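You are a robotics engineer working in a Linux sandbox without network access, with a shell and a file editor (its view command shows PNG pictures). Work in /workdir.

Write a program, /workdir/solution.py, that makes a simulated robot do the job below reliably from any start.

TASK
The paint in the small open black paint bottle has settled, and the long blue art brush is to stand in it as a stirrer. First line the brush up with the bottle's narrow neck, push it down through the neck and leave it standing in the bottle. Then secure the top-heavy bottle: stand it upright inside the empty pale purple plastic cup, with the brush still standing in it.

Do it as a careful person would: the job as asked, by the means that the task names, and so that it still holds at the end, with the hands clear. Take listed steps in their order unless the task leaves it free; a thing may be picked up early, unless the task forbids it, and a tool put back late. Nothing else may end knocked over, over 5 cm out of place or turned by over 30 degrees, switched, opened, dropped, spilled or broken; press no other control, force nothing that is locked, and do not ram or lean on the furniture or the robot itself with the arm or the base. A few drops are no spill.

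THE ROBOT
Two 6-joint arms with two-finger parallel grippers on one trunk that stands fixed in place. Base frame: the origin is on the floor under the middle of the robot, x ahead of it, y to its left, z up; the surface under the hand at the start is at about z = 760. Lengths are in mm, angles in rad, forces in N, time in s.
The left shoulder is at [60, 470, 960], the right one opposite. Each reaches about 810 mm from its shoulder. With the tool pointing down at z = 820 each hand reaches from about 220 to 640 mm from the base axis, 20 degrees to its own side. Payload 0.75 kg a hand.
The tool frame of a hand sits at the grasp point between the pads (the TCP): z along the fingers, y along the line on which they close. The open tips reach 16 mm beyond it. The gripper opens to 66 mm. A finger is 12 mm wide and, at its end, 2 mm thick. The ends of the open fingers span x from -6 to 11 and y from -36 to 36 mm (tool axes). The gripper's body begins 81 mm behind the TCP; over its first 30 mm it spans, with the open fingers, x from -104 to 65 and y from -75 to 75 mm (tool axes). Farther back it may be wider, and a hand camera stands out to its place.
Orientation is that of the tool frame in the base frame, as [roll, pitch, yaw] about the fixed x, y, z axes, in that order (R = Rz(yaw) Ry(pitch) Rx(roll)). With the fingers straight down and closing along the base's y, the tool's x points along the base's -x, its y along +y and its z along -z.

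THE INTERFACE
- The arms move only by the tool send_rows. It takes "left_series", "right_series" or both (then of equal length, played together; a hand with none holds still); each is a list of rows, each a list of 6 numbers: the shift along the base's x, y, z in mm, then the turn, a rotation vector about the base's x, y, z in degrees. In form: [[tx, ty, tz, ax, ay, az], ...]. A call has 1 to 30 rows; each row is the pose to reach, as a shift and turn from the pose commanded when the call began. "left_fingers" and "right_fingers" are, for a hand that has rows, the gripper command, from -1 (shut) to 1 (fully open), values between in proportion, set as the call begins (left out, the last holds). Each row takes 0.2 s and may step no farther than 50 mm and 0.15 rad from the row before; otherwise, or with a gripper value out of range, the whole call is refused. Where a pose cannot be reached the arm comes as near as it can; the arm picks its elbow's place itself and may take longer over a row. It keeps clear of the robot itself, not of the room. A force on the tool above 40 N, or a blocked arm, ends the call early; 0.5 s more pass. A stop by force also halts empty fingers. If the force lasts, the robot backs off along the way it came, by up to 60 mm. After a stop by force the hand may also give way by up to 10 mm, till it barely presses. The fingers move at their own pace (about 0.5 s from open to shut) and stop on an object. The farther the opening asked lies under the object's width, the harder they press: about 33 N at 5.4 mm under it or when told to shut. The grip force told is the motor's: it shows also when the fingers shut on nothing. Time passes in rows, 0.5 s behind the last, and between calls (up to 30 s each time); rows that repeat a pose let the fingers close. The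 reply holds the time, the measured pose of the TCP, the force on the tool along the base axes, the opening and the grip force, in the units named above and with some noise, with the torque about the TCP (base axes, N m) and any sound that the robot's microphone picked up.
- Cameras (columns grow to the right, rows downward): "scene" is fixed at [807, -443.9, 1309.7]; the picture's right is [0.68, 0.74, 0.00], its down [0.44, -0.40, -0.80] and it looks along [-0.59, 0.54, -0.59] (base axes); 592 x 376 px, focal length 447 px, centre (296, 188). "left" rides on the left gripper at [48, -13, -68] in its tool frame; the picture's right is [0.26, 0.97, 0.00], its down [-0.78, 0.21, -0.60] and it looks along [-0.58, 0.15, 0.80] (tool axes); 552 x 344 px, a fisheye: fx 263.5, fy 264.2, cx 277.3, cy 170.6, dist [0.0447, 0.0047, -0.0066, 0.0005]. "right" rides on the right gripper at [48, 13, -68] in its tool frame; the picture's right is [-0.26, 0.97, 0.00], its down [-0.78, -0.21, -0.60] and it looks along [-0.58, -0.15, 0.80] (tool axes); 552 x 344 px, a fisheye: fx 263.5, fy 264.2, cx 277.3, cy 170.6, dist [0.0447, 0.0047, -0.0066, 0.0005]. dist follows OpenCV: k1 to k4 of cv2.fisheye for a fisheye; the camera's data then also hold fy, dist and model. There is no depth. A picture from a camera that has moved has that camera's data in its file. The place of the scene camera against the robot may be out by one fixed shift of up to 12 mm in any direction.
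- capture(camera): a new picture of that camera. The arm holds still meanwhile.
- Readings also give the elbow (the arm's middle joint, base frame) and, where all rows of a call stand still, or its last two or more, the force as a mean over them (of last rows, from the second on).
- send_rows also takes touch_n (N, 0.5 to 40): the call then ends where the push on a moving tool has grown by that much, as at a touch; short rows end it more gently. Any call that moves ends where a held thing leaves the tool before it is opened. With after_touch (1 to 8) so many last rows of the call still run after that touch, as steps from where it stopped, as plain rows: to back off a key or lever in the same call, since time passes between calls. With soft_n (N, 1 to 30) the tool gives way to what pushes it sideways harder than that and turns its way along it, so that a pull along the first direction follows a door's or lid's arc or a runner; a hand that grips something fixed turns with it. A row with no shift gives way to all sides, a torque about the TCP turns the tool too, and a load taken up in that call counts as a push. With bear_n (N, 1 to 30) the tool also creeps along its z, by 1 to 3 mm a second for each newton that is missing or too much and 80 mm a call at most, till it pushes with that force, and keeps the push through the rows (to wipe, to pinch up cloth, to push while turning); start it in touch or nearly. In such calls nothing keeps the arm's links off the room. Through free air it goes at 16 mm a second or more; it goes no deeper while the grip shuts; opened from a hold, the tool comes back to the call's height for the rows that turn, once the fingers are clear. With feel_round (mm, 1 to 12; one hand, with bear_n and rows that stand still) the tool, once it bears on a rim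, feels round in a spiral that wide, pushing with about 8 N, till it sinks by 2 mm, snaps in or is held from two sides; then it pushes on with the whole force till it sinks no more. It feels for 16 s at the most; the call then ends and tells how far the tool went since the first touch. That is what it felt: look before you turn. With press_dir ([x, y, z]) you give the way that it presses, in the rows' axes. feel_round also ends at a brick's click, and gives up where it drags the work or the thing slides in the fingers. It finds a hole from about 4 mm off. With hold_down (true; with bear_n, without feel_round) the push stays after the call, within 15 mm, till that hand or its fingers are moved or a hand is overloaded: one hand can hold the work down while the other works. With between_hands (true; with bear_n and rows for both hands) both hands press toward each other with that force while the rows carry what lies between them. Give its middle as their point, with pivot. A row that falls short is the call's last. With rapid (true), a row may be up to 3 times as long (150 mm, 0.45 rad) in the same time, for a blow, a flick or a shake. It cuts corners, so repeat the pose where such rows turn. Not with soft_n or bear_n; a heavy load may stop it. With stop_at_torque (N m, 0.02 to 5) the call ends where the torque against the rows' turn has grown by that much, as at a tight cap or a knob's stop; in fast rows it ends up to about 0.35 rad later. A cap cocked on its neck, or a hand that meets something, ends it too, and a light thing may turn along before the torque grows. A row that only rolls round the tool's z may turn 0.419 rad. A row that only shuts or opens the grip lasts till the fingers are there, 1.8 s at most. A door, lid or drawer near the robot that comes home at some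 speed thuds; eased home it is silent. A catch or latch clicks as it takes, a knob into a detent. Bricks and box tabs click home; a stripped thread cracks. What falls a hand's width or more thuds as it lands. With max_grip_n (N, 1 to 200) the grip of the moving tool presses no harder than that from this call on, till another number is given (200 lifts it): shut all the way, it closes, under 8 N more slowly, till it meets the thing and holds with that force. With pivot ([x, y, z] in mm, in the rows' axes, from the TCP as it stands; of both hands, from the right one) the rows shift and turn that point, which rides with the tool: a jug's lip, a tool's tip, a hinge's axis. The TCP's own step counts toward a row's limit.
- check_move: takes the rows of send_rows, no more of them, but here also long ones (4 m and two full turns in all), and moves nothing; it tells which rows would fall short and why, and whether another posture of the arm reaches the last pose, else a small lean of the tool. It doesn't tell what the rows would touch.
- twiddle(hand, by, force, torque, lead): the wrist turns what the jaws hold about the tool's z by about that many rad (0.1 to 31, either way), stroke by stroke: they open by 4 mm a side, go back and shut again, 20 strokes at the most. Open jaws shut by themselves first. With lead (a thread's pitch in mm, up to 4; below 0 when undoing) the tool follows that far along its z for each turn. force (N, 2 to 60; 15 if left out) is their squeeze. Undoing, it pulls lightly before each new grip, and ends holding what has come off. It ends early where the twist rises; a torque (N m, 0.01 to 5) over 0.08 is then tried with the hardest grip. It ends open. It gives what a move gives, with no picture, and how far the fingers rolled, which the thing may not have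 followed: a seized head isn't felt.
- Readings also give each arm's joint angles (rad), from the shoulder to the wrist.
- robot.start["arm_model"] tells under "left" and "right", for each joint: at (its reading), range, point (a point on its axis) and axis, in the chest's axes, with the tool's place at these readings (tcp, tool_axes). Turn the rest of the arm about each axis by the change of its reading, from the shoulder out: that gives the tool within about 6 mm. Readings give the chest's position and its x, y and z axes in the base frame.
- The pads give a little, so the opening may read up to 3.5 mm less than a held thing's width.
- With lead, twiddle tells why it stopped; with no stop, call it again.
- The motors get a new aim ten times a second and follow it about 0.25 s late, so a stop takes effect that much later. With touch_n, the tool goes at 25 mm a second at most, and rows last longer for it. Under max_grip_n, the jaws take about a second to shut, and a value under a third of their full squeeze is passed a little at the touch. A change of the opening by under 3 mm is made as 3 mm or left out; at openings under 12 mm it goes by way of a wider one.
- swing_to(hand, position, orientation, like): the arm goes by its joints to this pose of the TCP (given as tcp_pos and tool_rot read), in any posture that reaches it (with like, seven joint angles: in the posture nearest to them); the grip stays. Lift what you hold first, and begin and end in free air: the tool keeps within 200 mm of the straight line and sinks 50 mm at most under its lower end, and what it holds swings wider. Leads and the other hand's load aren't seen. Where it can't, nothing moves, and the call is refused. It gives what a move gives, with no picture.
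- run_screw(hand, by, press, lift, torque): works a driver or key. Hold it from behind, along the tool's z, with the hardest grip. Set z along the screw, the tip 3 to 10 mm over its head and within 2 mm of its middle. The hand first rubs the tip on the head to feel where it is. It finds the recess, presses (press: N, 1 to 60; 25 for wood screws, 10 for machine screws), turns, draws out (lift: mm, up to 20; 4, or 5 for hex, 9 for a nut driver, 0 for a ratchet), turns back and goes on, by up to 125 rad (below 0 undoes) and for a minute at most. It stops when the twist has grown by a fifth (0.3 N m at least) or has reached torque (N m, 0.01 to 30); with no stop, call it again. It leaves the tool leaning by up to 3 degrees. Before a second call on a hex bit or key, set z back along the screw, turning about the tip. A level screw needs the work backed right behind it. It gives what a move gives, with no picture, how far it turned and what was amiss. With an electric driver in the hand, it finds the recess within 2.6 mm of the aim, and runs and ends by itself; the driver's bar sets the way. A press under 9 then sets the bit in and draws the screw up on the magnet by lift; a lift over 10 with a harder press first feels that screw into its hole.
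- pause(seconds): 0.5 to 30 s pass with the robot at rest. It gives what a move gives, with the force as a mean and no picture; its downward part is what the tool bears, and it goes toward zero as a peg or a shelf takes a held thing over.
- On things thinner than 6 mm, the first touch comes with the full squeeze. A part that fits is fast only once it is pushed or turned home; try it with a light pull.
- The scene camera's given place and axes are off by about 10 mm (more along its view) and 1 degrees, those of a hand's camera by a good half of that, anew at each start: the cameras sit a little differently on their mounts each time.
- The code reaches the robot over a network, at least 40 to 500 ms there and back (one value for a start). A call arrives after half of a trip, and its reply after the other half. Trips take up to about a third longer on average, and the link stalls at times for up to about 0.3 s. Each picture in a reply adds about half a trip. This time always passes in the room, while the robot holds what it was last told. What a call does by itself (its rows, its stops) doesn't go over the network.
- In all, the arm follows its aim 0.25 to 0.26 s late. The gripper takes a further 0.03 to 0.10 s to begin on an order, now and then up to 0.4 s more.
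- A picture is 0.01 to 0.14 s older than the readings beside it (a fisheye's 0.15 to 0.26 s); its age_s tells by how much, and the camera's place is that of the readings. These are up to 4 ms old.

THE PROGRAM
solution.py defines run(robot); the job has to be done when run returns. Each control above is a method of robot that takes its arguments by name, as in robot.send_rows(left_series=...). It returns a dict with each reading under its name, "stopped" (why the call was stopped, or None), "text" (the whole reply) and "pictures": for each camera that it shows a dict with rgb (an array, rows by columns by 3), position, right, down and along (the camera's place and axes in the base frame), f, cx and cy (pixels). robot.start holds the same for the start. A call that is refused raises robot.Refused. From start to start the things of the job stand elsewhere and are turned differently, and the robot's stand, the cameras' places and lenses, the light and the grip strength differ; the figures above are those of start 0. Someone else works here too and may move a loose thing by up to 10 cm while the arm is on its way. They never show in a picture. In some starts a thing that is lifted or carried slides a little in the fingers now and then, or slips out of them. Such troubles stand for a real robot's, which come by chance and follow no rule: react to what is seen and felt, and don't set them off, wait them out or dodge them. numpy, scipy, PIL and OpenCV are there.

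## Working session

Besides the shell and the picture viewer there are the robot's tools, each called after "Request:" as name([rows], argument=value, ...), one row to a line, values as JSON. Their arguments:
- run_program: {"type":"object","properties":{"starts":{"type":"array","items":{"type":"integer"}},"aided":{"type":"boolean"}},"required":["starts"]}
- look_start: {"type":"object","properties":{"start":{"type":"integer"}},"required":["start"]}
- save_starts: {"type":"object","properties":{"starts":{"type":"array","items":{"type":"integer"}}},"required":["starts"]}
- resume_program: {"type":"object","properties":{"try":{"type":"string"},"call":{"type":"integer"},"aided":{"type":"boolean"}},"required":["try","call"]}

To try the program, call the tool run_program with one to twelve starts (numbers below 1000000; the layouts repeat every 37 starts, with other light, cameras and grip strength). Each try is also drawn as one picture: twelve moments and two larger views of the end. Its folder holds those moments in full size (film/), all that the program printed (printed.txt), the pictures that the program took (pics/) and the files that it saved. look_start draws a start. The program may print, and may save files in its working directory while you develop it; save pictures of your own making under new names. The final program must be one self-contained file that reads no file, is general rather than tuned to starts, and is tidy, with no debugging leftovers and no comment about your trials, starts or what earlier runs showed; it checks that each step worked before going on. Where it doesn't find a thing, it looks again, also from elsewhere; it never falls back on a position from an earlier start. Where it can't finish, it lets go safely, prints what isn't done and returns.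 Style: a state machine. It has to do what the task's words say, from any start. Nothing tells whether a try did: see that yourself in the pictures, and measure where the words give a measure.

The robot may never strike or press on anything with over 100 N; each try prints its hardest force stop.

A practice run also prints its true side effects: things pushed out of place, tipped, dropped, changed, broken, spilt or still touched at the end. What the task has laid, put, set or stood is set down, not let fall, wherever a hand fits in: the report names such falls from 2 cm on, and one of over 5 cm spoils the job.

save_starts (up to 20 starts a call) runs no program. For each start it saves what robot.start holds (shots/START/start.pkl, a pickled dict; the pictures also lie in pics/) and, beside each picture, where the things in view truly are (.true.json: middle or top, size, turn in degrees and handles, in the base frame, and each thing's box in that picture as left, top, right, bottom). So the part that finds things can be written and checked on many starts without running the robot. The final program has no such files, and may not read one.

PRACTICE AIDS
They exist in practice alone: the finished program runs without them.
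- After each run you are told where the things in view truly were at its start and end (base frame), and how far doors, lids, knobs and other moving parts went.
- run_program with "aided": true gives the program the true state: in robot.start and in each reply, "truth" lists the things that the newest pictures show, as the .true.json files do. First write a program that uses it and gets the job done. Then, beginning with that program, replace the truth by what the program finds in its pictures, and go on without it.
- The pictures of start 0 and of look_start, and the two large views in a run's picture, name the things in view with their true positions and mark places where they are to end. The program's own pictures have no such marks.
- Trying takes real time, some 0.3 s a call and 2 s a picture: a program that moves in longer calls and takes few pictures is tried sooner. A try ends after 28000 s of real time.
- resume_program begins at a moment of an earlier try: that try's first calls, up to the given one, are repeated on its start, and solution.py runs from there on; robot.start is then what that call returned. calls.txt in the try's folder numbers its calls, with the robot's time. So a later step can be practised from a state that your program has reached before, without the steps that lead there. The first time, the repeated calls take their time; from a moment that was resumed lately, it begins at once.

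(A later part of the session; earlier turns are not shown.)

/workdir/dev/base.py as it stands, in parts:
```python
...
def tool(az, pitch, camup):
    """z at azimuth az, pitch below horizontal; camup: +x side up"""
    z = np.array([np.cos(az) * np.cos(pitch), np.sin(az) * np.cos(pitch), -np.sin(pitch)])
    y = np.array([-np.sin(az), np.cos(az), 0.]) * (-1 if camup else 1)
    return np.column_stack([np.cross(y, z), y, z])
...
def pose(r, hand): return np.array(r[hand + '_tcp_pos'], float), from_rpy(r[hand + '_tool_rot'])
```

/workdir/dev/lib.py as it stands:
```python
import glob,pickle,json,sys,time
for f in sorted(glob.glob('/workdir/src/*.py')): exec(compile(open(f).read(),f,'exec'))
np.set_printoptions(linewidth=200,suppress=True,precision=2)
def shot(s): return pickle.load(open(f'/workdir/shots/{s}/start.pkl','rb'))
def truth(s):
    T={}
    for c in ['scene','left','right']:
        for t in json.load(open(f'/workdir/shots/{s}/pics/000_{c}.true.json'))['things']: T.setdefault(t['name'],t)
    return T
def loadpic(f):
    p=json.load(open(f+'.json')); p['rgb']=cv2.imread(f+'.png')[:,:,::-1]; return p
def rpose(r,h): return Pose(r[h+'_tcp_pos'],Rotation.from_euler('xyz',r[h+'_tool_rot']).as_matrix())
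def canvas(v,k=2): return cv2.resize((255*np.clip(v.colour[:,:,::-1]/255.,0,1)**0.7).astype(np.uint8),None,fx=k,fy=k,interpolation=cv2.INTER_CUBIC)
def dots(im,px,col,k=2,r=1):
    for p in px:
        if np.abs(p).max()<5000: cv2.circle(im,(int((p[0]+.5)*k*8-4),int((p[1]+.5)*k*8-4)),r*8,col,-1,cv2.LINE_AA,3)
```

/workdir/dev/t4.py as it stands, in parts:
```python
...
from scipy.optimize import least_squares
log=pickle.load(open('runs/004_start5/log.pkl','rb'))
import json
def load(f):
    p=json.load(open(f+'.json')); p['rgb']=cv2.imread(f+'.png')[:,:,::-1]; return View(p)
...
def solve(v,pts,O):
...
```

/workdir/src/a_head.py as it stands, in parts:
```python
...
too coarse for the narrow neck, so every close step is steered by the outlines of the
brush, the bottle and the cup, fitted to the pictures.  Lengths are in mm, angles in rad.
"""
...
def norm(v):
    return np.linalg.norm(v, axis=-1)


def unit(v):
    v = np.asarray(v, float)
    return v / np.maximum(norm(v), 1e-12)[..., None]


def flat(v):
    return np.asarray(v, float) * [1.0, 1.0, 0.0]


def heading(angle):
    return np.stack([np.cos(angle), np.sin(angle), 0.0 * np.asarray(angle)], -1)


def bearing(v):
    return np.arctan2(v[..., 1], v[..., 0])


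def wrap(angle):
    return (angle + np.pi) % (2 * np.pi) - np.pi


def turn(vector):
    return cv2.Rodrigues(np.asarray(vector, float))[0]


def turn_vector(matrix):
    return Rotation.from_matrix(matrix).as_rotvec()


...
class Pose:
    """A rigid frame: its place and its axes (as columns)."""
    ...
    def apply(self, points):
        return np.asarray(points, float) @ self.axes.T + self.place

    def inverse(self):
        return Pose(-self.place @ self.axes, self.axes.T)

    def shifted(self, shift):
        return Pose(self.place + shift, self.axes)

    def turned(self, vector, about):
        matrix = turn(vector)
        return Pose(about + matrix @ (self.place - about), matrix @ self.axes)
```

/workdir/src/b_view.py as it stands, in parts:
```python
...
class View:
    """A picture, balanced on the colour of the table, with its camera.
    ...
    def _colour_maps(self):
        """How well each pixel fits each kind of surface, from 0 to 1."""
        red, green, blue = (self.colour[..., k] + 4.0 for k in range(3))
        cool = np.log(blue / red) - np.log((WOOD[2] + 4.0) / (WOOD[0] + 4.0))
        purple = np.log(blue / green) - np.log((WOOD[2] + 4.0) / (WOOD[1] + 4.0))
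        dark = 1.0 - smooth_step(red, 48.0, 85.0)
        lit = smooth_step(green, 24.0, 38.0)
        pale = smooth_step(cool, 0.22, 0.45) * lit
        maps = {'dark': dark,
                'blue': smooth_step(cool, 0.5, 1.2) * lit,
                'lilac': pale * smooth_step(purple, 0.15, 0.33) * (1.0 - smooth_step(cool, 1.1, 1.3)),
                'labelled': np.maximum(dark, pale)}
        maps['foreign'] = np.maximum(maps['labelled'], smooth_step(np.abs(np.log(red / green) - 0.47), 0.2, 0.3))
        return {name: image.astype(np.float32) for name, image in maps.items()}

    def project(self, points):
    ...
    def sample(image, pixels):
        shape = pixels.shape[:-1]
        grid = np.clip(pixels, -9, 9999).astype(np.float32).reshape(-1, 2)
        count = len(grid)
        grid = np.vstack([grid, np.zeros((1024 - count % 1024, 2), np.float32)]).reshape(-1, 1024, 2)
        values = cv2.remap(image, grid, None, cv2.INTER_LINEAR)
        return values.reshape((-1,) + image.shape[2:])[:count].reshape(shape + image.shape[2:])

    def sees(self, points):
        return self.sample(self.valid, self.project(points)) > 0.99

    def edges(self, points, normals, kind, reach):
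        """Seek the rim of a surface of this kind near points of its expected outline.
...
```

View /workdir/dev/g.png

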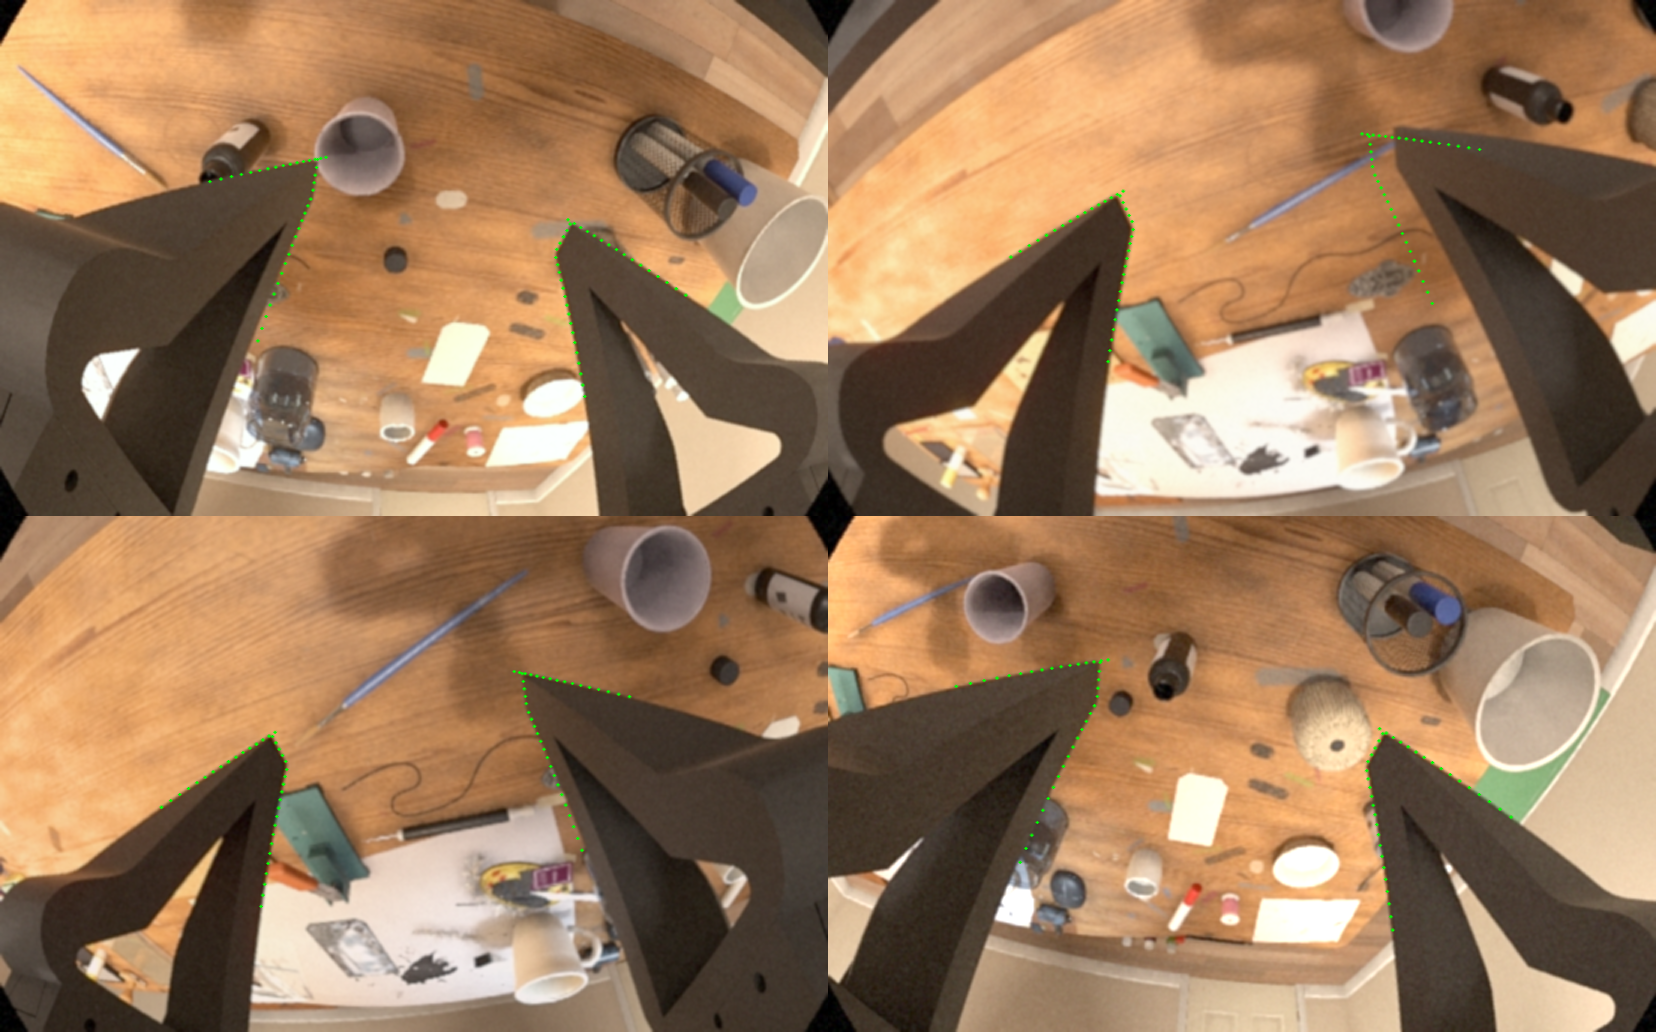

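```bash
cd /workdir; cat > dev/t7.py <<'E'
exec(open('dev/lib.py').read())
G=[]
for s in range(37):
    d=shot(s)
    for h in HANDS:
        v=View(d['pictures'][h]); v.given=v.pose=rpose(d,h).inverse()@v.given; v.w=33.; v.tag=(s,h); G.append([v])
nom=Pose([47.5,12.6,-68.5],G[0][0].given.axes)
log=pickle.load(open('runs/004_start5/log.pkl','rb')); g=[]
for tag,r in log:
    if 'right_opening' in r: op=r['right_opening']
    if tag.startswith('cap') and 'right' in r['pictures']:
        v=View(r['pictures']['right']); v.given=v.pose=nom; v.w=op/2; v.tag=(op,'r'); 
        if op>10: g.append(v)
G.append(g)
def lines(M,w):
    xa,xb,zt,xd,y0,xc,tc,xo,yd=M; P=[];T=[];N=[]
    for s in (1,-1):
        A=np.array([xo,s*(w+y0+1),zt]);A1=np.array([xa,s*(w+y0),zt]);B=np.array([xb,s*(w+y0),zt]);D=np.array([xd,s*(w+yd),-25]);C=np.array([xc,s*(w+tc),-20])
        for a,b,n,out in ((A,C,16,[1,s*0.5,1]),(A1,B,5,[0,-s,1]),(B,D,16,[-1,-s,0])):
            t=np.linspace(0.15 if n==5 else 0.06,0.85 if n==5 else 1,n)[:,None]; P.append(a+(b-a)*t); T.append(np.tile(unit(b-a),(n,1))); N.append(np.tile(out,(n,1)))
    return np.vstack(P),np.vstack(T),np.vstack(N)
def nrm(P,T,N,eye):
    n=unit(np.cross(T,P-eye)); return n*np.sign(np.sum(n*N,1))[:,None]
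M=np.array([8,-2,16,-10,0,18,11.,8,0]); K=len(M)
sh=np.array(list(itertools.product(*[np.arange(-14,14.1,2)]*3)))
for g in G:
    sc=0
    for v in g:
        P,T,N=lines(M,v.w); n=nrm(P,T,N,v.pose.place); red=np.log(v.colour[...,0]+10)
        sc=sc+np.clip(v.sample(red,v.project(P+1.5*n-sh[:,None]))-v.sample(red,v.project(P-1.5*n-sh[:,None])),-0.7,0.7).mean(1)
    for v in g: v.pose=v.pose.shifted(sh[np.argmax(sc/len(g)-norm(sh)*0.002)])
for it,reach in enumerate((6,6,4,4,3,3,2,2,2,2,2,2)):
    obs=[]
    for i,g in enumerate(G):
      for v in g:
        P,T,N=lines(M,v.w); n=nrm(P,T,N,v.pose.place); o,w,gn=v.edges(P,n,None,reach)
        obs.append((i,v,P+n*(o/gn)[:,None],n,w*(10 if len(g)>1 else 1),gn,v.pose))
    nv=len(G); H=np.zeros((K+6*nv,)*2); b=np.zeros(K+6*nv); rs=[]; x=np.zeros(K+6*nv)
    for rep in range(4):
        H[:]=0;b[:]=0
        for i,v,Q,n,w,g,ps in obs:
            P=lines(M,v.w)[0]; JM=np.stack([np.sum((lines(M+np.eye(K)[k],v.w)[0]-P)*n,1) for k in range(K)],1)
            J=np.hstack([JM,-n,np.cross(n,P-ps.place)])*g[:,None]; r=np.sum((P-Q)*n,1)*g
            idx=np.r_[0:K,K+6*i:K+6+6*i]; rr=r+J@x[idx]; W=4*w/(1+(rr/max(reach/4,0.7))**2)
            H[np.ix_(idx,idx)]+=J.T@(J*W[:,None]); b[idx]-=J.T@(W*r)
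            if v is G[i][0]:
                pr=np.r_[[1/3.5**2]*3,[1/0.006**2]*3]; cur=np.r_[ps.place-v.given.place,turn_vector(ps.axes@v.given.axes.T)]
                H[idx[K:],idx[K:]]+=pr; b[idx[K:]]-=pr*cur
            if rep==3: rs.append(np.mean(np.minimum(np.abs(rr[w>0.3]),2)))
        H[range(K),range(K)]+=0.01; H[2,2]+=100; b[2]-=100*(M[2]-16)
        x=np.linalg.solve(H,b)
    M=M+x[:K]
    for i,g in enumerate(G):
        for v in g: v.pose=Pose(v.pose.place+x[K+6*i:K+3+6*i],turn(x[K+3+6*i:K+6+6*i])@v.pose.axes)
    if it%3==2: print(reach,M,np.mean(rs),np.max(rs),np.round(rs[-4:],2))
O=np.array([np.r_[g[0].pose.place-g[0].given.place,np.degrees(turn_vector(g[0].pose.axes@g[0].given.axes.T))] for g in G]); print(O.mean(0),O.std(0),np.abs(O).max(0)); print(O[10],O[-1], np.median(norm(O[:,:3])))
E
python3 dev/t7.py
```

```text
4 [  8.    -1.5   15.96 -15.84  -0.05  15.54  17.53   8.66   3.82] 0.15405592854415684 0.3117630983342558 [0.14 0.11 0.18 0.24]
3 [  8.    -1.5   15.96 -15.86  -0.05  15.53  17.56   8.66   3.83] 0.14491560677127158 0.28422756692640844 [0.14 0.11 0.17 0.24]
2 [  8.    -1.5   15.96 -15.87  -0.05  15.53  17.56   8.65   3.83] 0.1357809728367903 0.237017104748474 [0.14 0.11 0.17 0.24]
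2 [  8.    -1.5   15.96 -15.86  -0.05  15.53  17.56   8.65   3.83] 0.13625377835155872 0.23624064059787747 [0.14 0.11 0.18 0.24]
[-0.   -0.39  0.65 -0.03  0.02 -0.01] [5.02 3.71 5.07 0.27 0.3  0.32] [14.29  8.33 12.88  0.66  1.02  1.14]
[-0.94 -0.44  1.45  0.03 -0.21 -0.31] [-0.4  -0.66  1.58 -0.03 -0.1  -0.45] 6.862878707979431
```

```bash
cd /workdir; cat > src/c_shapes.py <<'E'
# ---------------------------------------------------------------- round things and their outlines

class Shape:
    """A solid of revolution, given as (height, radius) pairs, and how it looks.

    `kind` names the colour map of its rim; `bands` are (low, high, colour map) zones.
    """

    def __init__(self, name, profile, kind, bands):
        self.name, self.kind, self.bands = name, kind, bands
        self.heights, self.radii = np.array(profile, float).T
        self.low, self.high, self.widest = self.heights[0], self.heights[-1], self.radii.max()

    def radius(self, height):
        return np.interp(height, self.heights, self.radii, left=-9.0, right=-9.0)


BOTTLE = Shape('bottle', [(0, 15.5), (2, 17.2), (69, 17.2), (73, 16.3), (76, 14.3), (79, 11.3), (82, 8.5),
                          (96, 8.5)], 'labelled', [(70, 94, 'dark'), (6, 62, 'labelled')])
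CUP = Shape('cup', [(0, 22.3), (2, 23.5), (70, 29.4), (71, 30.6), (73, 30.6)], 'lilac',
            [(38, 71, 'lilac'), (8, 34, 'lilac')])
BRUSH = Shape('brush', [(60, 3.6), (80, 4.3), (105, 4.6), (130, 4.3), (175, 3.0), (225, 1.6)], 'blue',
              [(64, 135, 'blue'), (140, 215, 'blue')])
NECK_HEIGHT = 89.5
CUP_FLOOR = 4.0
BRUSH_LYING = 4.7


class Thing:
    """A shape at a place.  The origin is the middle of the foot, or the tip of the bristles."""

    def __init__(self, shape, origin, axis, standing=True):
        self.shape, self.standing = shape, standing
        self.origin, self.axis = np.array(origin, float), unit(axis)
        self.support = 0.0

    def at(self, height):
        return self.origin + np.multiply.outer(height, self.axis)

    @property
    def middle(self):
        return self.at((self.shape.low + self.shape.high) / 2)

    def moved(self, pose, standing=None):
        return Thing(self.shape, pose.apply(self.origin), pose.axes @ self.axis,
                     self.standing if standing is None else standing)

    def copy(self, standing=None):
        return self.moved(Pose(), standing)

    def depth(self, points):
        """How far the points lie inside the thing (below 0: outside)."""
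        height = (points - self.origin) @ self.axis
        return self.shape.radius(height) - norm(points - self.at(height))

    def hides(self, points, eye):
        """Whether the thing stands between each point and the eye."""
        rays = points - eye
        reach = (self.shape.high - self.shape.low) / 2 + self.shape.widest
        ranges = norm(self.middle - eye) + np.arange(-reach, reach, 3.0)
        inside = self.depth(eye + unit(rays)[:, None] * ranges[:, None]) > -1.0
        return (inside & (ranges < norm(rays)[:, None])).any(1)

    def outline(self, eye, gap):
        """Points about `gap` apart on the outline as seen from the eye, and their outward normals."""
        heights = np.r_[self.shape.low, self.shape.heights, self.shape.high]
        radii = np.r_[0.0, self.shape.radii, 0.0]
        rise = (eye - self.origin) @ self.axis
        toward = eye - self.at(rise)
        distance = max(norm(toward), 1e-3)
        toward = unit(toward)
        aside = np.cross(self.axis, toward)
        faces = unit(np.column_stack([np.diff(heights), -np.diff(radii)]))
        cosine = (radii[:-1] + faces[:, 1] * (heights[:-1] - rise) / np.maximum(faces[:, 0], 1e-9)) / distance
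        limb = np.arccos(np.clip(cosine, -1.0, 1.0))
        marks = []
        for k, face in enumerate(faces):
            step_h, step_r = heights[k + 1] - heights[k], radii[k + 1] - radii[k]
            if abs(cosine[k]) < 1.0:
                count = int(round(np.hypot(step_h, step_r) / gap))
                marks += [(heights[k] + step_h * t, radii[k] + step_r * t, limb[k], *face)
                          for t in (np.arange(count) + 0.5) / max(count, 1)]
            if k + 1 < len(faces):
                count = int(round(abs(limb[k + 1] - limb[k]) * radii[k + 1] / gap))
                for t in (np.arange(count) + 0.5) / max(count, 1):
                    angle = limb[k] + (limb[k + 1] - limb[k]) * t
                    normal = unit([rise - heights[k + 1], radii[k + 1] - distance * np.cos(angle)])
                    marks.append((heights[k + 1], radii[k + 1], angle,
                                  *normal * np.sign(normal @ (face + faces[k + 1]))))
        if not marks:
            return np.zeros((0, 3)), np.zeros((0, 3))
        height, radius, angle, outward, upward = np.vstack([marks, np.array(marks) * [1, 1, -1, 1, 1]]).T
        spokes = np.cos(angle)[:, None] * toward + np.sin(angle)[:, None] * aside
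        points = self.at(height) + radius[:, None] * spokes
        normals = outward[:, None] * spokes + upward[:, None] * self.axis
        ray = unit(points - eye)[:, None] * np.arange(-100.0, 101.0, 2.5)[:, None]
        outer = self.depth((points + 0.3 * normals)[:, None] + ray).max(1) < 0.0
        return points[outer], normals[outer]


def likeness(view, shape, origins, axes, hidden=None):
    """How much the picture looks like the shape at each of many places, from 0 to 1.

    Only heights outside the range `hidden` are looked at.
    """
    axes = np.broadcast_to(axes, origins.shape)
    sight = origins + axes * (shape.low + shape.high) / 2 - view.pose.place
    aside = unit(np.cross(axes, sight))[:, None]
    margin = (3.0 + 2.5 * norm(sight) / view.focal[0])[:, None, None]
    score = np.ones(len(origins))
    for low, high, kind in shape.bands:
        heights = np.linspace(low, high, 9)
        if hidden:
            heights = heights[(heights < hidden[0]) | (heights > hidden[1])]
        if len(heights) < 3:
            continue
        spine = origins[:, None] + heights[:, None] * axes[:, None]
        radius = shape.radius(heights)[None, :, None]
        inner = view.project(np.concatenate([spine + aside * radius * k for k in (-0.6, 0.0, 0.6)], 1))
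        if shape.widest < 6.0:
            inner = inner[:, len(heights):2 * len(heights)]
        seen = view.sample(view.valid, inner)
        score *= (np.sum(view.sample(view.maps[kind], inner) * seen, 1) / np.maximum(seen.sum(1), 0.7 * seen.shape[1]))
        around = [view.sample(view.maps[kind], view.project(spine + aside * (radius + margin) * k)).mean(1)
                  for k in (-1.0, 1.0)]
        score *= (1.0 - 0.75 * around[0]) * (1.0 - 0.75 * around[1])
    return np.sqrt(score)


def best_places(shape, origins, axes, scores, count, standing):
    """The best few of the places scored, each well apart from the better ones."""
    axes = np.broadcast_to(axes, origins.shape)
    middles = origins + axes * (shape.low + shape.high) / 2
    found, scores = [], scores.copy()
    while len(found) < count and scores.max() > 0.25:
        k = np.argmax(scores)
        found.append(Thing(shape, origins[k], axes[k], standing))
        scores[norm(middles - middles[k]) < 0.35 * (shape.high - shape.low)] = 0.0
    return found


def search_table(view, shape, low, high):
    """Likely places of a shape that rests on the table within a box."""
    step = 3.0 if shape is BRUSH else 5.0
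    x, y = np.meshgrid(np.arange(low[0], high[0], step), np.arange(low[1], high[1], step))
    places = np.column_stack([x.ravel(), y.ravel(), np.full(x.size, TABLE)])
    middle = (shape.low + shape.high) / 2
    if shape is BRUSH:
        places += BRUSH_LYING * UP
        hint = view.sample(view.maps['blue'] * view.valid, view.project(places))
        places = places[np.argsort(-hint)[:min(500, np.sum(hint > 0.35))]]
        axes = np.tile(heading(np.radians(np.arange(0.0, 180.0, 2.0))), (len(places), 1))
        origins = np.repeat(places, 90, 0) - axes * middle
    else:
        low_band, high_band, kind = shape.bands[0]
        hint = view.sample(view.maps[kind] * view.valid, view.project(places + UP * (low_band + high_band) / 2))
        origins, axes = places[hint > 0.3], UP
    if not len(origins):
        return []
    found = best_places(shape, origins, axes, likeness(view, shape, origins, axes), 3, True)
    if shape is BRUSH:
        found += [Thing(shape, 2 * brush.middle - brush.origin, -brush.axis) for brush in found]
    return found


def search_near(view, guess, spread, tilt, hidden=None):
    """The place within `spread` mm and `tilt` rad of a guess, across the view, that looks most like it."""
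    middle = guess.middle
    sight = unit(middle - view.pose.place)
    aside = unit(np.cross(guess.axis, sight))
    slender = guess.shape is BRUSH
    shifts = np.array([a * aside + b * np.cross(sight, aside) for a in np.arange(-spread, spread + 0.1, 2.0)
                       for b in ([0.0] if slender else np.arange(-spread, spread + 0.1, 2.0))])
    tilts = np.array([turn(sight * a) @ guess.axis for a in np.linspace(-tilt, tilt, 15 if slender else 3)])
    axes = np.tile(tilts, (len(shifts), 1))
    shifts = np.repeat(shifts, len(tilts), 0)
    origins = middle + shifts - axes * norm(middle - guess.origin)
    scores = likeness(view, guess.shape, origins, axes, hidden) * (1.0 - 0.15 * (norm(shifts) / spread) ** 2)
    found = best_places(guess.shape, origins, axes, scores, 1, guess.standing)
    return found[0] if found else None


def robust_solution(rows, targets, weights, prior_rows, prior_targets, scale):
    """Least squares that pays less and less heed to rows that miss by more than `scale`."""
    solution = np.zeros(rows.shape[1])
    for spread in (3.0, 2.0, 1.0, 1.0):
        heed = weights / (1.0 + ((rows @ solution - targets) / (scale * spread)) ** 2)
        normal = rows.T @ (rows * heed[:, None]) + prior_rows.T @ prior_rows
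        solution = np.linalg.solve(normal + 1e-6 * np.eye(len(normal)),
                                   rows.T @ (heed * targets) + prior_rows.T @ prior_targets)
    return solution


def fit(views, things, reaches=(6, 4, 3, 2, 2)):
    """Move the things and the cameras until the outlines match the pictures.

    Things that stand stay level on the table.  Each thing's `support` becomes the share of
    its outline that lies on a clear edge in the picture where that share is least.
    """
    first = [thing.copy() for thing in things]
    pairs = list(itertools.product(range(len(views)), range(len(things))))
    size = 6 * (len(views) + len(things)) + len(pairs)
    bloom = np.zeros(len(pairs))
    for reach in reaches:
        rows, targets, weights, owners = [], [], [], []
        for number, (v, t) in enumerate(pairs):
            view, thing = views[v], things[t]
            eye = view.pose.place
            points, normals = thing.outline(eye, max(1.5, 3.0 * norm(thing.middle - eye) / view.focal[0]))
            shown = view.sees(points)
            for other in things:
                if other is not thing:
                    shown &= ~other.hides(points, eye)
            points, normals = points[shown], normals[shown]
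            if not len(points):
                continue
            offset, clearness, gain = view.edges(points, normals, thing.shape.kind, reach)
            block = np.zeros((len(points), size))
            column = 6 * (len(views) + t)
            block[:, 6 * v:6 * v + 6] = -np.hstack([normals, np.cross(points - eye, normals)]) * gain[:, None]
            block[:, column:column + 6] = np.hstack([normals, np.cross(points - thing.middle, normals)]) * gain[:, None]
            block[:, size - len(pairs) + number] = 1.0
            rows.append(block)
            targets.append(offset - bloom[number])
            weights.append(clearness)
            owners.append(np.full(len(points), number))
        if not rows:
            for thing in things:
                thing.support = 0.0
            return
        rows, targets, weights, owners = np.vstack(rows), *map(np.concatenate, (targets, weights, owners))
        prior_rows, prior_targets = fit_priors(views, things, first, bloom)
        step = robust_solution(rows, targets, weights, prior_rows, prior_targets, max(0.7, reach / 4.0))
        for v, view in enumerate(views):
            view.pose = view.pose.turned(step[6 * v + 3:6 * v + 6], view.pose.place).shifted(step[6 * v:6 * v + 3])
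        for t, thing in enumerate(things):
            change = step[6 * (len(views) + t):][:6]
            moved = thing.moved(Pose().turned(change[3:], thing.middle).shifted(change[:3]))
            thing.origin, thing.axis = moved.origin, moved.axis
        bloom += step[size - len(pairs):]
    agrees = (np.abs(rows @ step - targets) < 1.2) & (weights > 0.25)
    for t, thing in enumerate(things):
        thing.support = min(np.sum(agrees[owners == number]) / max(np.sum(owners == number), 20)
                            for number, pair in enumerate(pairs) if pair[1] == t)


def fit_priors(views, things, first, bloom):
    """Rows that hold the cameras near their readings and the things near where they began."""
    size = 6 * (len(views) + len(things)) + len(bloom)
    rows, targets = np.zeros((size, size)), np.zeros(size)

    def hold(index, lever, miss, slack):
        rows[index:index + 3, index:index + 3] = np.diag(1.0 / slack * np.ones(3))
        rows[index:index + 3, index + 3:index + 6] = np.cross(lever, np.eye(3)) / np.reshape(slack, (-1, 1)) * -1.0
        targets[index:index + 3] = -miss / slack

    for v, view in enumerate(views):
        error = view.pose @ view.given.inverse()
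        pivot = error.apply(view.pivot)
        hold(6 * v, view.pose.place - pivot, pivot - view.pivot, view.slack[0])
        rows[6 * v + 3:6 * v + 6, 6 * v + 3:6 * v + 6] = np.eye(3) / view.slack[1]
        targets[6 * v + 3:6 * v + 6] = -turn_vector(error.axes) / view.slack[1]
    for t, (thing, start) in enumerate(zip(things, first)):
        index = 6 * (len(views) + t)
        place_slack, axis_slack = np.full(3, 40.0), np.full(3, 0.2)
        if thing.standing:
            place_slack[2] = 0.1
            axis_slack = np.array([0.3, 0.3, 0.002]) if thing.shape is BRUSH else np.full(3, 0.001)
        hold(index, np.zeros(3), thing.middle - start.middle, place_slack)
        spin = np.outer(thing.axis, thing.axis) * 5.0
        rows[index + 3:index + 6, index + 3:index + 6] = np.cross(thing.axis, np.eye(3)) * -1.0 / axis_slack[:, None] + spin
        targets[index + 3:index + 6] = (start.axis - thing.axis) / axis_slack
    index = np.arange(size - len(bloom), size)
    rows[index, index], targets[index] = 1.0 / 0.2, -bloom / 0.2
    return rows, targets


E
python3 - <<'E'
import numpy as np
a=np.array([1.,2,3]); w=np.array([.3,-.2,.5])
print(np.cross(a,np.eye(3))@w, np.cross(w,a), np.cross(a,w))
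E
```

```text
[-1.6 -0.4  0.8] [-1.6 -0.4  0.8] [ 1.6  0.4 -0.8]
```

```bash
cd /workdir; python3 - <<'E'
s=open('src/c_shapes.py').read()
i=s.index('def fit_priors')
s=s[:i]+'''def fit_priors(views, things, first, bloom):
    """Rows that hold the cameras near their readings and the things near where they began."""
    size = 6 * (len(views) + len(things)) + len(bloom)
    rows, targets = np.zeros((size, size)), np.zeros(size)
    eye = np.eye(3)
    for v, view in enumerate(views):
        shift, twist = slice(6 * v, 6 * v + 3), slice(6 * v + 3, 6 * v + 6)
        error = view.pose @ view.given.inverse()
        pivot = error.apply(view.pivot)
        rows[shift, shift] = eye / view.slack[0]
        rows[shift, twist] = np.cross(pivot - view.pose.place, eye) / view.slack[0]
        targets[shift] = (view.pivot - pivot) / view.slack[0]
        rows[twist, twist] = eye / view.slack[1]
        targets[twist] = -turn_vector(error.axes) / view.slack[1]
    for t, (thing, start) in enumerate(zip(things, first), len(views)):
        shift, twist = slice(6 * t, 6 * t + 3), slice(6 * t + 3, 6 * t + 6)
        place_slack, axis_slack = np.full(3, 40.0), np.full(3, 0.2)
        if thing.standing:
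            start, place_slack[2] = start.on_table(), 0.1
            axis_slack = np.array([0.3, 0.3, 0.002]) if thing.shape is BRUSH else np.full(3, 0.001)
        rows[shift, shift] = eye / place_slack
        targets[shift] = (start.middle - thing.middle) / place_slack
        rows[twist, twist] = np.cross(thing.axis, eye) / axis_slack[:, None] + 5.0 * np.outer(thing.axis, thing.axis)
        targets[twist] = (start.axis - thing.axis) / axis_slack
    index = np.arange(size - len(bloom), size)
    rows[index, index], targets[index] = 1.0 / 0.2, -bloom / 0.2
    return rows, targets


'''
s=s.replace('''    def depth(self, points):''','''    def on_table(self):
        if self.shape is BRUSH:
            return Thing(BRUSH, flat(self.origin) + (TABLE + BRUSH_LYING) * UP, flat(self.axis))
        return Thing(self.shape, flat(self.origin) + TABLE * UP, UP)

    def depth(self, points):''')
open('src/c_shapes.py','w').write(s)
E
cat > src/d_fingers.py <<'E'
# ---------------------------------------------------------------- the fingers in the hand's own picture

PAD_X, TIP_Z = 3.0, 16.0


def finger_outline(opening, eye):
    """Points on the rims of both fingers near their tips (tool frame), and their outward normals."""
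    points, normals = [], []
    for side in (1.0, -1.0):
        outer, near, far, outer_end, far_end = (
            np.array([x, side * (opening / 2 + y), z]) for x, y, z in
            ((8.65, 0.95, 16), (8.0, 0, 16), (-1.5, 0, 16), (15.5, 17.55, -20), (-15.85, 3.83, -25)))
        for a, b, shares, outward in ((outer, outer_end, np.linspace(0.06, 1, 16), (1, side / 2, 1)),
                                      (near, far, np.linspace(0.15, 0.85, 5), (0, -side, 1)),
                                      (far, far_end, np.linspace(0.06, 1, 16), (-1, -side, 0))):
            line = a + shares[:, None] * (b - a)
            normal = unit(np.cross(b - a, line - eye))
            points.append(line)
            normals.append(normal * np.sign(normal @ outward)[:, None])
    return np.vstack(points), np.vstack(normals)


def mask_fingers(view, tool, opening):
    """Mark the part of a hand's picture that its own fingers cover."""
    corners = np.array([(8, 0, 16), (-1.5, 0, 16), (9, 1, 16), (-29, 7, -62), (19, 25, -35), (25, 26, -44),
                        (24, 4, -44), (22, 34, -62), (-15, 30, -66), (22, 6, -66)], float)
    shares = np.linspace(0.0, 1.0, 5)[:, None]
    solid = np.vstack([a + shares * (b - a) for a, b in itertools.combinations(corners, 2)])
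    covered = np.zeros(view.valid.shape, np.uint8)
    for side in (1.0, -1.0):
        pixels = view.project(tool.apply((solid + [0.0, opening / 2, 0.0]) * [1.0, side, 1.0]))
        cv2.fillConvexPoly(covered, cv2.convexHull(np.round(pixels).astype(np.int32)), 1)
    view.valid[cv2.dilate(covered, np.ones((5, 5), np.uint8)) > 0] = 0.0


def fit_mount(shots, nominal):
    """Where a hand's camera sits in the tool frame, from (view, opening) pairs that show its fingers.

    Gives that pose and the share of the fingers' outline that agrees with it.
    """
    shifts = np.array(list(itertools.product(np.arange(-16.0, 16.1, 2.0), repeat=3)))
    score = -0.002 * norm(shifts)
    for view, opening in shots:
        view.pose = nominal
        points, normals = finger_outline(opening, nominal.place)
        light = np.log(view.colour[..., 0] + 10.0)
        outside, inside = (view.sample(light, view.project(points + k * normals - shifts[:, None])) for k in (1.5, -1.5))
        score = score + np.clip(outside - inside, -0.7, 0.7).mean(1) / len(shots)
    mount = nominal.shifted(shifts[np.argmax(score)])
    slack = np.repeat([5.0, 0.007], 3)
    for reach in (6, 4, 3, 2, 2):
        rows, targets, weights = [], [], []
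        for view, opening in shots:
            view.pose = mount
            points, normals = finger_outline(opening, mount.place)
            offset, clearness, gain = view.edges(points, normals, None, reach)
            rows.append(-np.hstack([normals, np.cross(points - mount.place, normals)]) * gain[:, None])
            targets.append(offset)
            weights.append(4.0 * clearness)
        rows, targets, weights = np.vstack(rows), np.concatenate(targets), np.concatenate(weights)
        drift = np.r_[mount.place - nominal.place, turn_vector(mount.axes @ nominal.axes.T)]
        step = robust_solution(rows, targets, weights, np.diag(1.0 / slack), -drift / slack, max(0.7, reach / 4.0))
        mount = mount.turned(step[3:], mount.place).shifted(step[:3])
    return mount, np.mean((np.abs(rows @ step - targets) < 1.0) & (weights > 1.0))


E
cat >> dev/lib.py <<'E'
def handview(pic,tool,opening,mount=None):
    v=View(pic); nominal=tool.inverse()@v.given
    if mount is None: mount,q=fit_mount([(v,opening)],nominal); v.mq=q
    v.mount=mount; v.given=v.pose=tool@mount; v.pivot=tool.place; v.slack=(10.,0.06); mask_fingers(v,tool,opening); return v
def overlay(v,things,k=2):
    im=canvas(v,k); m=cv2.resize(v.valid,None,fx=k,fy=k)<0.5; im[m]=im[m]*0.7+np.array([60,0,0])
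    for t in things:
        p,n=t.outline(v.pose.place,4.); 
        if len(p): dots(im,v.project(p),(0,255,0),k)
    return im
def tile(ims,cols,f='/workdir/dev/g.png'):
    H=max(i.shape[0] for i in ims);W=max(i.shape[1] for i in ims); ims=[cv2.copyMakeBorder(i,0,H-i.shape[0],0,W-i.shape[1],0) for i in ims]
    while len(ims)%cols: ims.append(ims[0]*0)
    cv2.imwrite(f,np.vstack([np.hstack(ims[i:i+cols]) for i in range(0,len(ims),cols)]))
E
cat > dev/t8.py <<'E'
exec(open('dev/lib.py').read())
NAMES={'bottle':'black paint bottle','cup':'plastic cup','brush':'art brush'}
rec=[]; t0=time.time()
for s in range(37):
    d=shot(s); T=truth(s); 
    for c in ('scene','left','right'):
        v=View(d['pictures'][c]) if c=='scene' else handview(d['pictures'][c],rpose(d,c),66.)
        for sh in (BOTTLE,CUP,BRUSH):
            t=T[NAMES[sh.name]]; cen=np.array(t['centre'])
            for th in search_table(v,sh,(200,-450),(700,450)):
                l0=likeness(v,sh,th.origin[None],th.axis)[0]
                v.pose=v.given; fit([v],[th]); l1=likeness(v,sh,th.origin[None],th.axis)[0]
                mid=th.at(112.5) if sh is BRUSH else th.origin
                err=norm((mid-cen)[:2]); ok=err<(45 if c=='scene' else 70)
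                fl=0
                if sh is BRUSH: fl=np.degrees(wrap(bearing(-th.axis)-np.radians(t['yaw'])))
                rec.append((s,c,sh.name,ok,l0,l1,th.support,err,fl)); v.pose=v.given
pickle.dump(rec,open('dev/rec.pkl','wb')); print(time.time()-t0)
for name in NAMES:
    for c in ('scene','hand'):
        R=[r for r in rec if r[2]==name and (r[1]=='scene')==(c=='scene')]
        best={}
        for r in R:
            if r[3] and abs(r[8])<90 and r[5]*r[6]>best.get(r[:2],(0,))[0]: best[r[:2]]=(r[5]*r[6],r)
        g=sorted(best.values(),key=lambda x:x[0])
        print(name,c,'true n',len(g),'err med/max',np.median([x[1][7] for x in g]).round(),np.max([x[1][7] for x in g]).round(),'score pct',np.percentile([x[0] for x in g],[10,25,50,90]),' low:',[(x[1][0],x[1][1][0],round(float(x[1][5]),2),round(float(x[1][6]),2)) for x in g[:5]])
        b=sorted([r for r in R if not r[3]],key=lambda r:-r[5]*r[6]); print('    false',[(r[0],r[1][0],round(float(r[5]),2),round(float(r[6]),2),int(r[7])) for r in b[:6]])
        if name=='brush':
            b=[(r[0],r[1][0],round(float(r[5]*r[6]),2),round(float(best.get(r[:2],(0,))[0]),2)) for r in R if r[3] and abs(r[8])>90 and r[5]*r[6]>best.get(r[:2],(0,))[0]*0.95 and r[5]*r[6]>0.3]; print('    flipped',b)
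E
python3 dev/t8.py
```

```text
60.69308543205261
bottle scene true n 37 err med/max 16.0 38.0 score pct [0.61 0.75 0.81 0.96]  low: [(18, 's', 0.56, 0.35), (28, 's', 0.58, 0.87), (33, 's', 0.77, 0.73), (23, 's', 0.7, 0.84), (35, 's', 0.85, 0.72)]
    false [(18, 's', 0.92, 0.78, 46), (8, 's', 0.71, 0.71, 310), (8, 's', 0.7, 0.69, 296), (15, 's', 0.65, 0.71, 417), (30, 's', 0.69, 0.66, 353), (16, 's', 0.63, 0.71, 278)]
bottle hand true n 40 err med/max 11.0 69.0 score pct [0.19 0.52 0.71 0.9 ]  low: [(13, 'r', 0.21, 0.09), (0, 'r', 0.15, 0.14), (10, 'l', 0.36, 0.35), (13, 'l', 0.19, 0.86), (25, 'r', 0.21, 0.92)]
    false [(26, 'l', 0.6, 0.76, 324), (26, 'l', 0.69, 0.63, 266), (28, 'r', 0.82, 0.53, 254), (30, 'l', 0.51, 0.75, 399), (7, 'l', 0.54, 0.69, 220), (5, 'l', 0.59, 0.58, 293)]
cup scene true n 35 err med/max 15.0 45.0 score pct [0.22 0.37 0.63 0.94]  low: [(5, 's', 0.01, 0.41), (12, 's', 0.51, 0.23), (1, 's', 0.29, 0.52), (22, 's', 0.45, 0.46), (8, 's', 0.4, 0.6)]
    false [(26, 's', 0.98, 0.94, 45), (35, 's', 0.95, 0.4, 168), (4, 's', 0.79, 0.44, 290), (27, 's', 0.87, 0.4, 385), (33, 's', 0.77, 0.43, 255), (6, 's', 0.52, 0.57, 376)]
cup hand true n 54 err med/max 8.0 32.0 score pct [0.16 0.35 0.59 0.84]  low: [(8, 'l', 0.14, 0.21), (21, 'l', 0.98, 0.07), (8, 'r', 0.12, 0.9), (1, 'r', 0.16, 0.93), (15, 'l', 0.16, 0.99)]
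    false [(0, 'l', 0.94, 0.48, 277), (4, 'l', 0.82, 0.53, 310), (30, 'l', 0.93, 0.46, 274), (14, 'l', 0.85, 0.48, 299), (32, 'l', 0.95, 0.43, 318), (9, 'l', 0.43, 0.94, 287)]
brush scene true n 32 err med/max 16.0 33.0 score pct [0.35 0.43 0.63 0.8 ]  low: [(22, 's', 0.32, 0.67), (1, 's', 0.34, 0.67), (35, 's', 0.38, 0.62), (31, 's', 0.51, 0.69), (3, 's', 0.53, 0.72)]
    false [(7, 's', 0.86, 0.96, 52), (2, 's', 0.81, 0.97, 46), (20, 's', 0.91, 0.86, 64), (34, 's', 0.86, 0.87, 60), (26, 's', 0.87, 0.86, 45), (19, 's', 0.81, 0.88, 48)]
    flipped [(0, 's', 0.56, 0.59), (1, 's', 0.42, 0.22), (2, 's', 0.76, 0.72), (3, 's', 0.45, 0.38), (6, 's', 0.81, 0.76), (8, 's', 0.78, 0.67), (8, 's', 0.77, 0.67), (13, 's', 0.51, 0.0), (14, 's', 0.56, 0.0), (22, 's', 0.33, 0.21), (24, 's', 0.76, 0.62), (25, 's', 0.57, 0.46), (30, 's', 0.79, 0.7), (32, 's', 0.82, 0.8), (35, 's', 0.37, 0.23), (36, 's', 0.73, 0.77)]
brush hand true n 57 err med/max 23.0 62.0 score pct [0.33 0.53 0.69 0.87]  low: [(4, 'l', 0.03, 0.53), (17, 'l', 0.04, 0.48), (7, 'r', 0.26, 0.56), (30, 'l', 0.39, 0.61), (7, 'l', 0.43, 0.7)]
    false [(4, 'r', 0.98, 0.97, 84), (4, 'r', 0.98, 0.94, 102), (33, 'l', 0.93, 0.97, 110), (19, 'r', 0.84, 0.99, 70), (29, 'l', 0.84, 0.98, 88), (24, 'l', 0.83, 0.98, 72)]
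    flipped [(1, 'r', 0.76, 0.76), (2, 'l', 0.68, 0.69), (2, 'l', 0.68, 0.69), (2, 'r', 0.56, 0.53), (3, 'r', 0.75, 0.76), (5, 'r', 0.36, 0.35), (6, 'r', 0.7, 0.46), (7, 'l', 0.4, 0.3), (7, 'r', 0.5, 0.15), (8, 'r', 0.8, 0.74), (13, 'r', 0.56, 0.58), (16, 'r', 0.79, 0.77), (18, 'l', 0.65, 0.39), (22, 'r', 0.81, 0.68), (24, 'l', 0.86, 0.81), (24, 'r', 0.65, 0.35), (26, 'l', 0.42, 0.31), (26, 'r', 0.62, 0.6), (27, 'l', 0.92, 0.74), (27, 'r', 0.71, 0.57), (28, 'l', 0.64, 0.46), (28, 'l', 0.44, 0.46), (29, 'r', 0.72, 0.67), (32, 'l', 0.77, 0.63), (32, 'r', 0.83, 0.66), (33, 'l', 0.74, 0.75), (35, 'l', 0.98, 0.95), (35, 'l', 0.98, 0.95)]
```

```bash
cd /workdir; cat > dev/t9.py <<'E'
exec(open('dev/lib.py').read())
ims=[]
for s in (0,1,3,4,6,9,13,14,17,18,22,27,33,35):
    d=shot(s); T=truth(s); t=T['art brush']; row=[]
    for c in ('scene','right'):
        v=View(d['pictures'][c]) if c=='scene' else handview(d['pictures'][c],rpose(d,c),66.)
        f=search_table(v,BRUSH,(200,-450),(700,450))
        if not f: row.append(np.zeros((60,900,3),np.uint8)); continue
        th=f[0]
        if abs(wrap(bearing(-th.axis)-np.radians(t['yaw'])))>1.57: th=Thing(BRUSH,2*th.middle-th.origin,-th.axis)
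        fit([v],[th])
        H,W=np.meshgrid(np.arange(-30,270,1/3),np.arange(-10,10,1/3)); side=unit(np.cross(th.axis,th.middle-v.pose.place))
        im=v.sample(v.colour,v.project(th.at(H)+W[...,None]*side)); im=(255*np.clip(im[:,:,::-1]/255,0,1)**0.8).astype(np.uint8)
        for h in (0,30,60,225): im[:8,(h+30)*3]=(0,255,0)
        row.append(im)
    ims.append(np.hstack(row))
cv2.imwrite('dev/g.png',np.vstack(ims))
E
python3 dev/t9.py
```

```text
(no output)
```

View /workdir/dev/g.png

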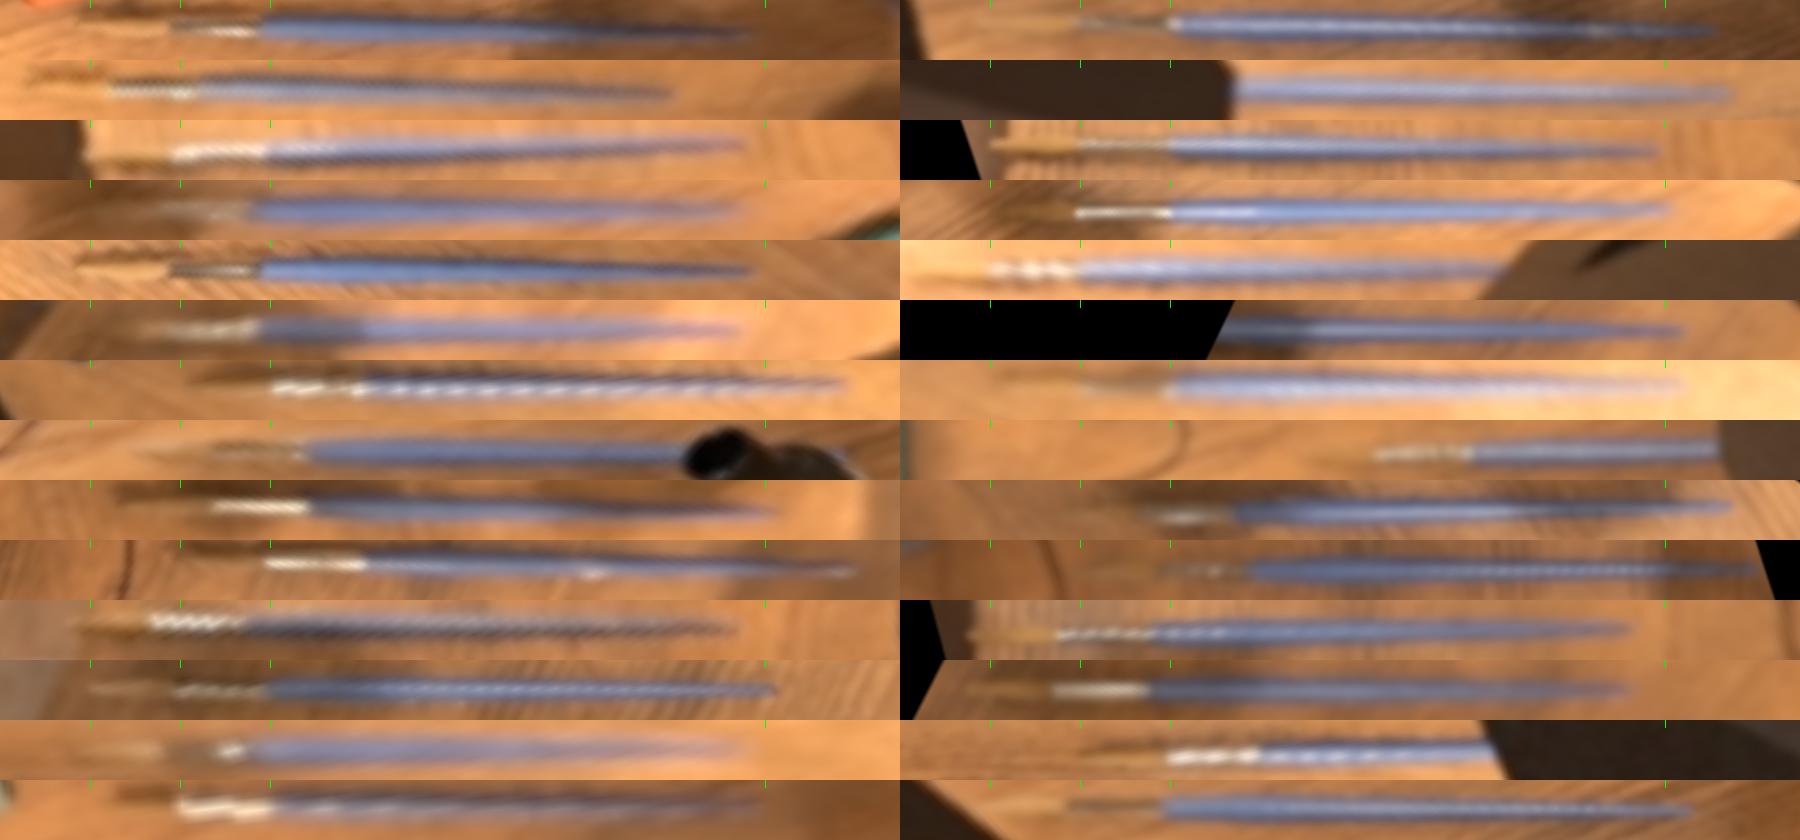

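```bash
cd /workdir; cat > dev/t10.py <<'E'
exec(open('dev/lib.py').read())
ims=[]
def crop(v,th,txt):
    im=overlay(v,[th],3); c=(v.project(th.middle)*3).astype(int); im=cv2.copyMakeBorder(im,150,150,150,150,0); c=np.clip(c,0,[v.width*3,v.height*3])
    im=im[c[1]+30:c[1]+270,c[0]+30:c[0]+270].copy(); m=cv2.copyMakeBorder(cv2.resize(v.maps[th.shape.kind],None,fx=3,fy=3),150,150,150,150,0)[c[1]+30:c[1]+270,c[0]+30:c[0]+270]
    cv2.putText(im,txt,(3,15),0,0.5,(0,255,255),1); return np.vstack([im,cv2.cvtColor((m*255).astype(np.uint8),cv2.COLOR_GRAY2BGR)])
for sh,cases in ((CUP,[(5,'scene'),(12,'scene'),(1,'scene'),(22,'scene'),(8,'scene'),(35,'scene'),(4,'scene')]),(BOTTLE,[(18,'scene'),(28,'scene'),(8,'scene'),(15,'scene'),(26,'left'),(28,'right'),(7,'left')])):
    for n,(s,c) in enumerate(cases):
        d=shot(s); v=View(d['pictures'][c]) if c=='scene' else handview(d['pictures'][c],rpose(d,c),66.)
        cen=np.array(truth(s)['plastic cup' if sh is CUP else 'black paint bottle']['centre'])
        want=n<(5 if sh is CUP else 2)
        f=[t for t in search_table(v,sh,(200,-450),(700,450)) if (norm((t.origin-cen)[:2])<55)==want]
        th=f[0]; fit([v],[th]); ims.append(crop(v,th,f'{s}{c} {want} {th.support:.2f}'))
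tile(ims,7)
E
python3 dev/t10.py
```

```text
(no output)
```

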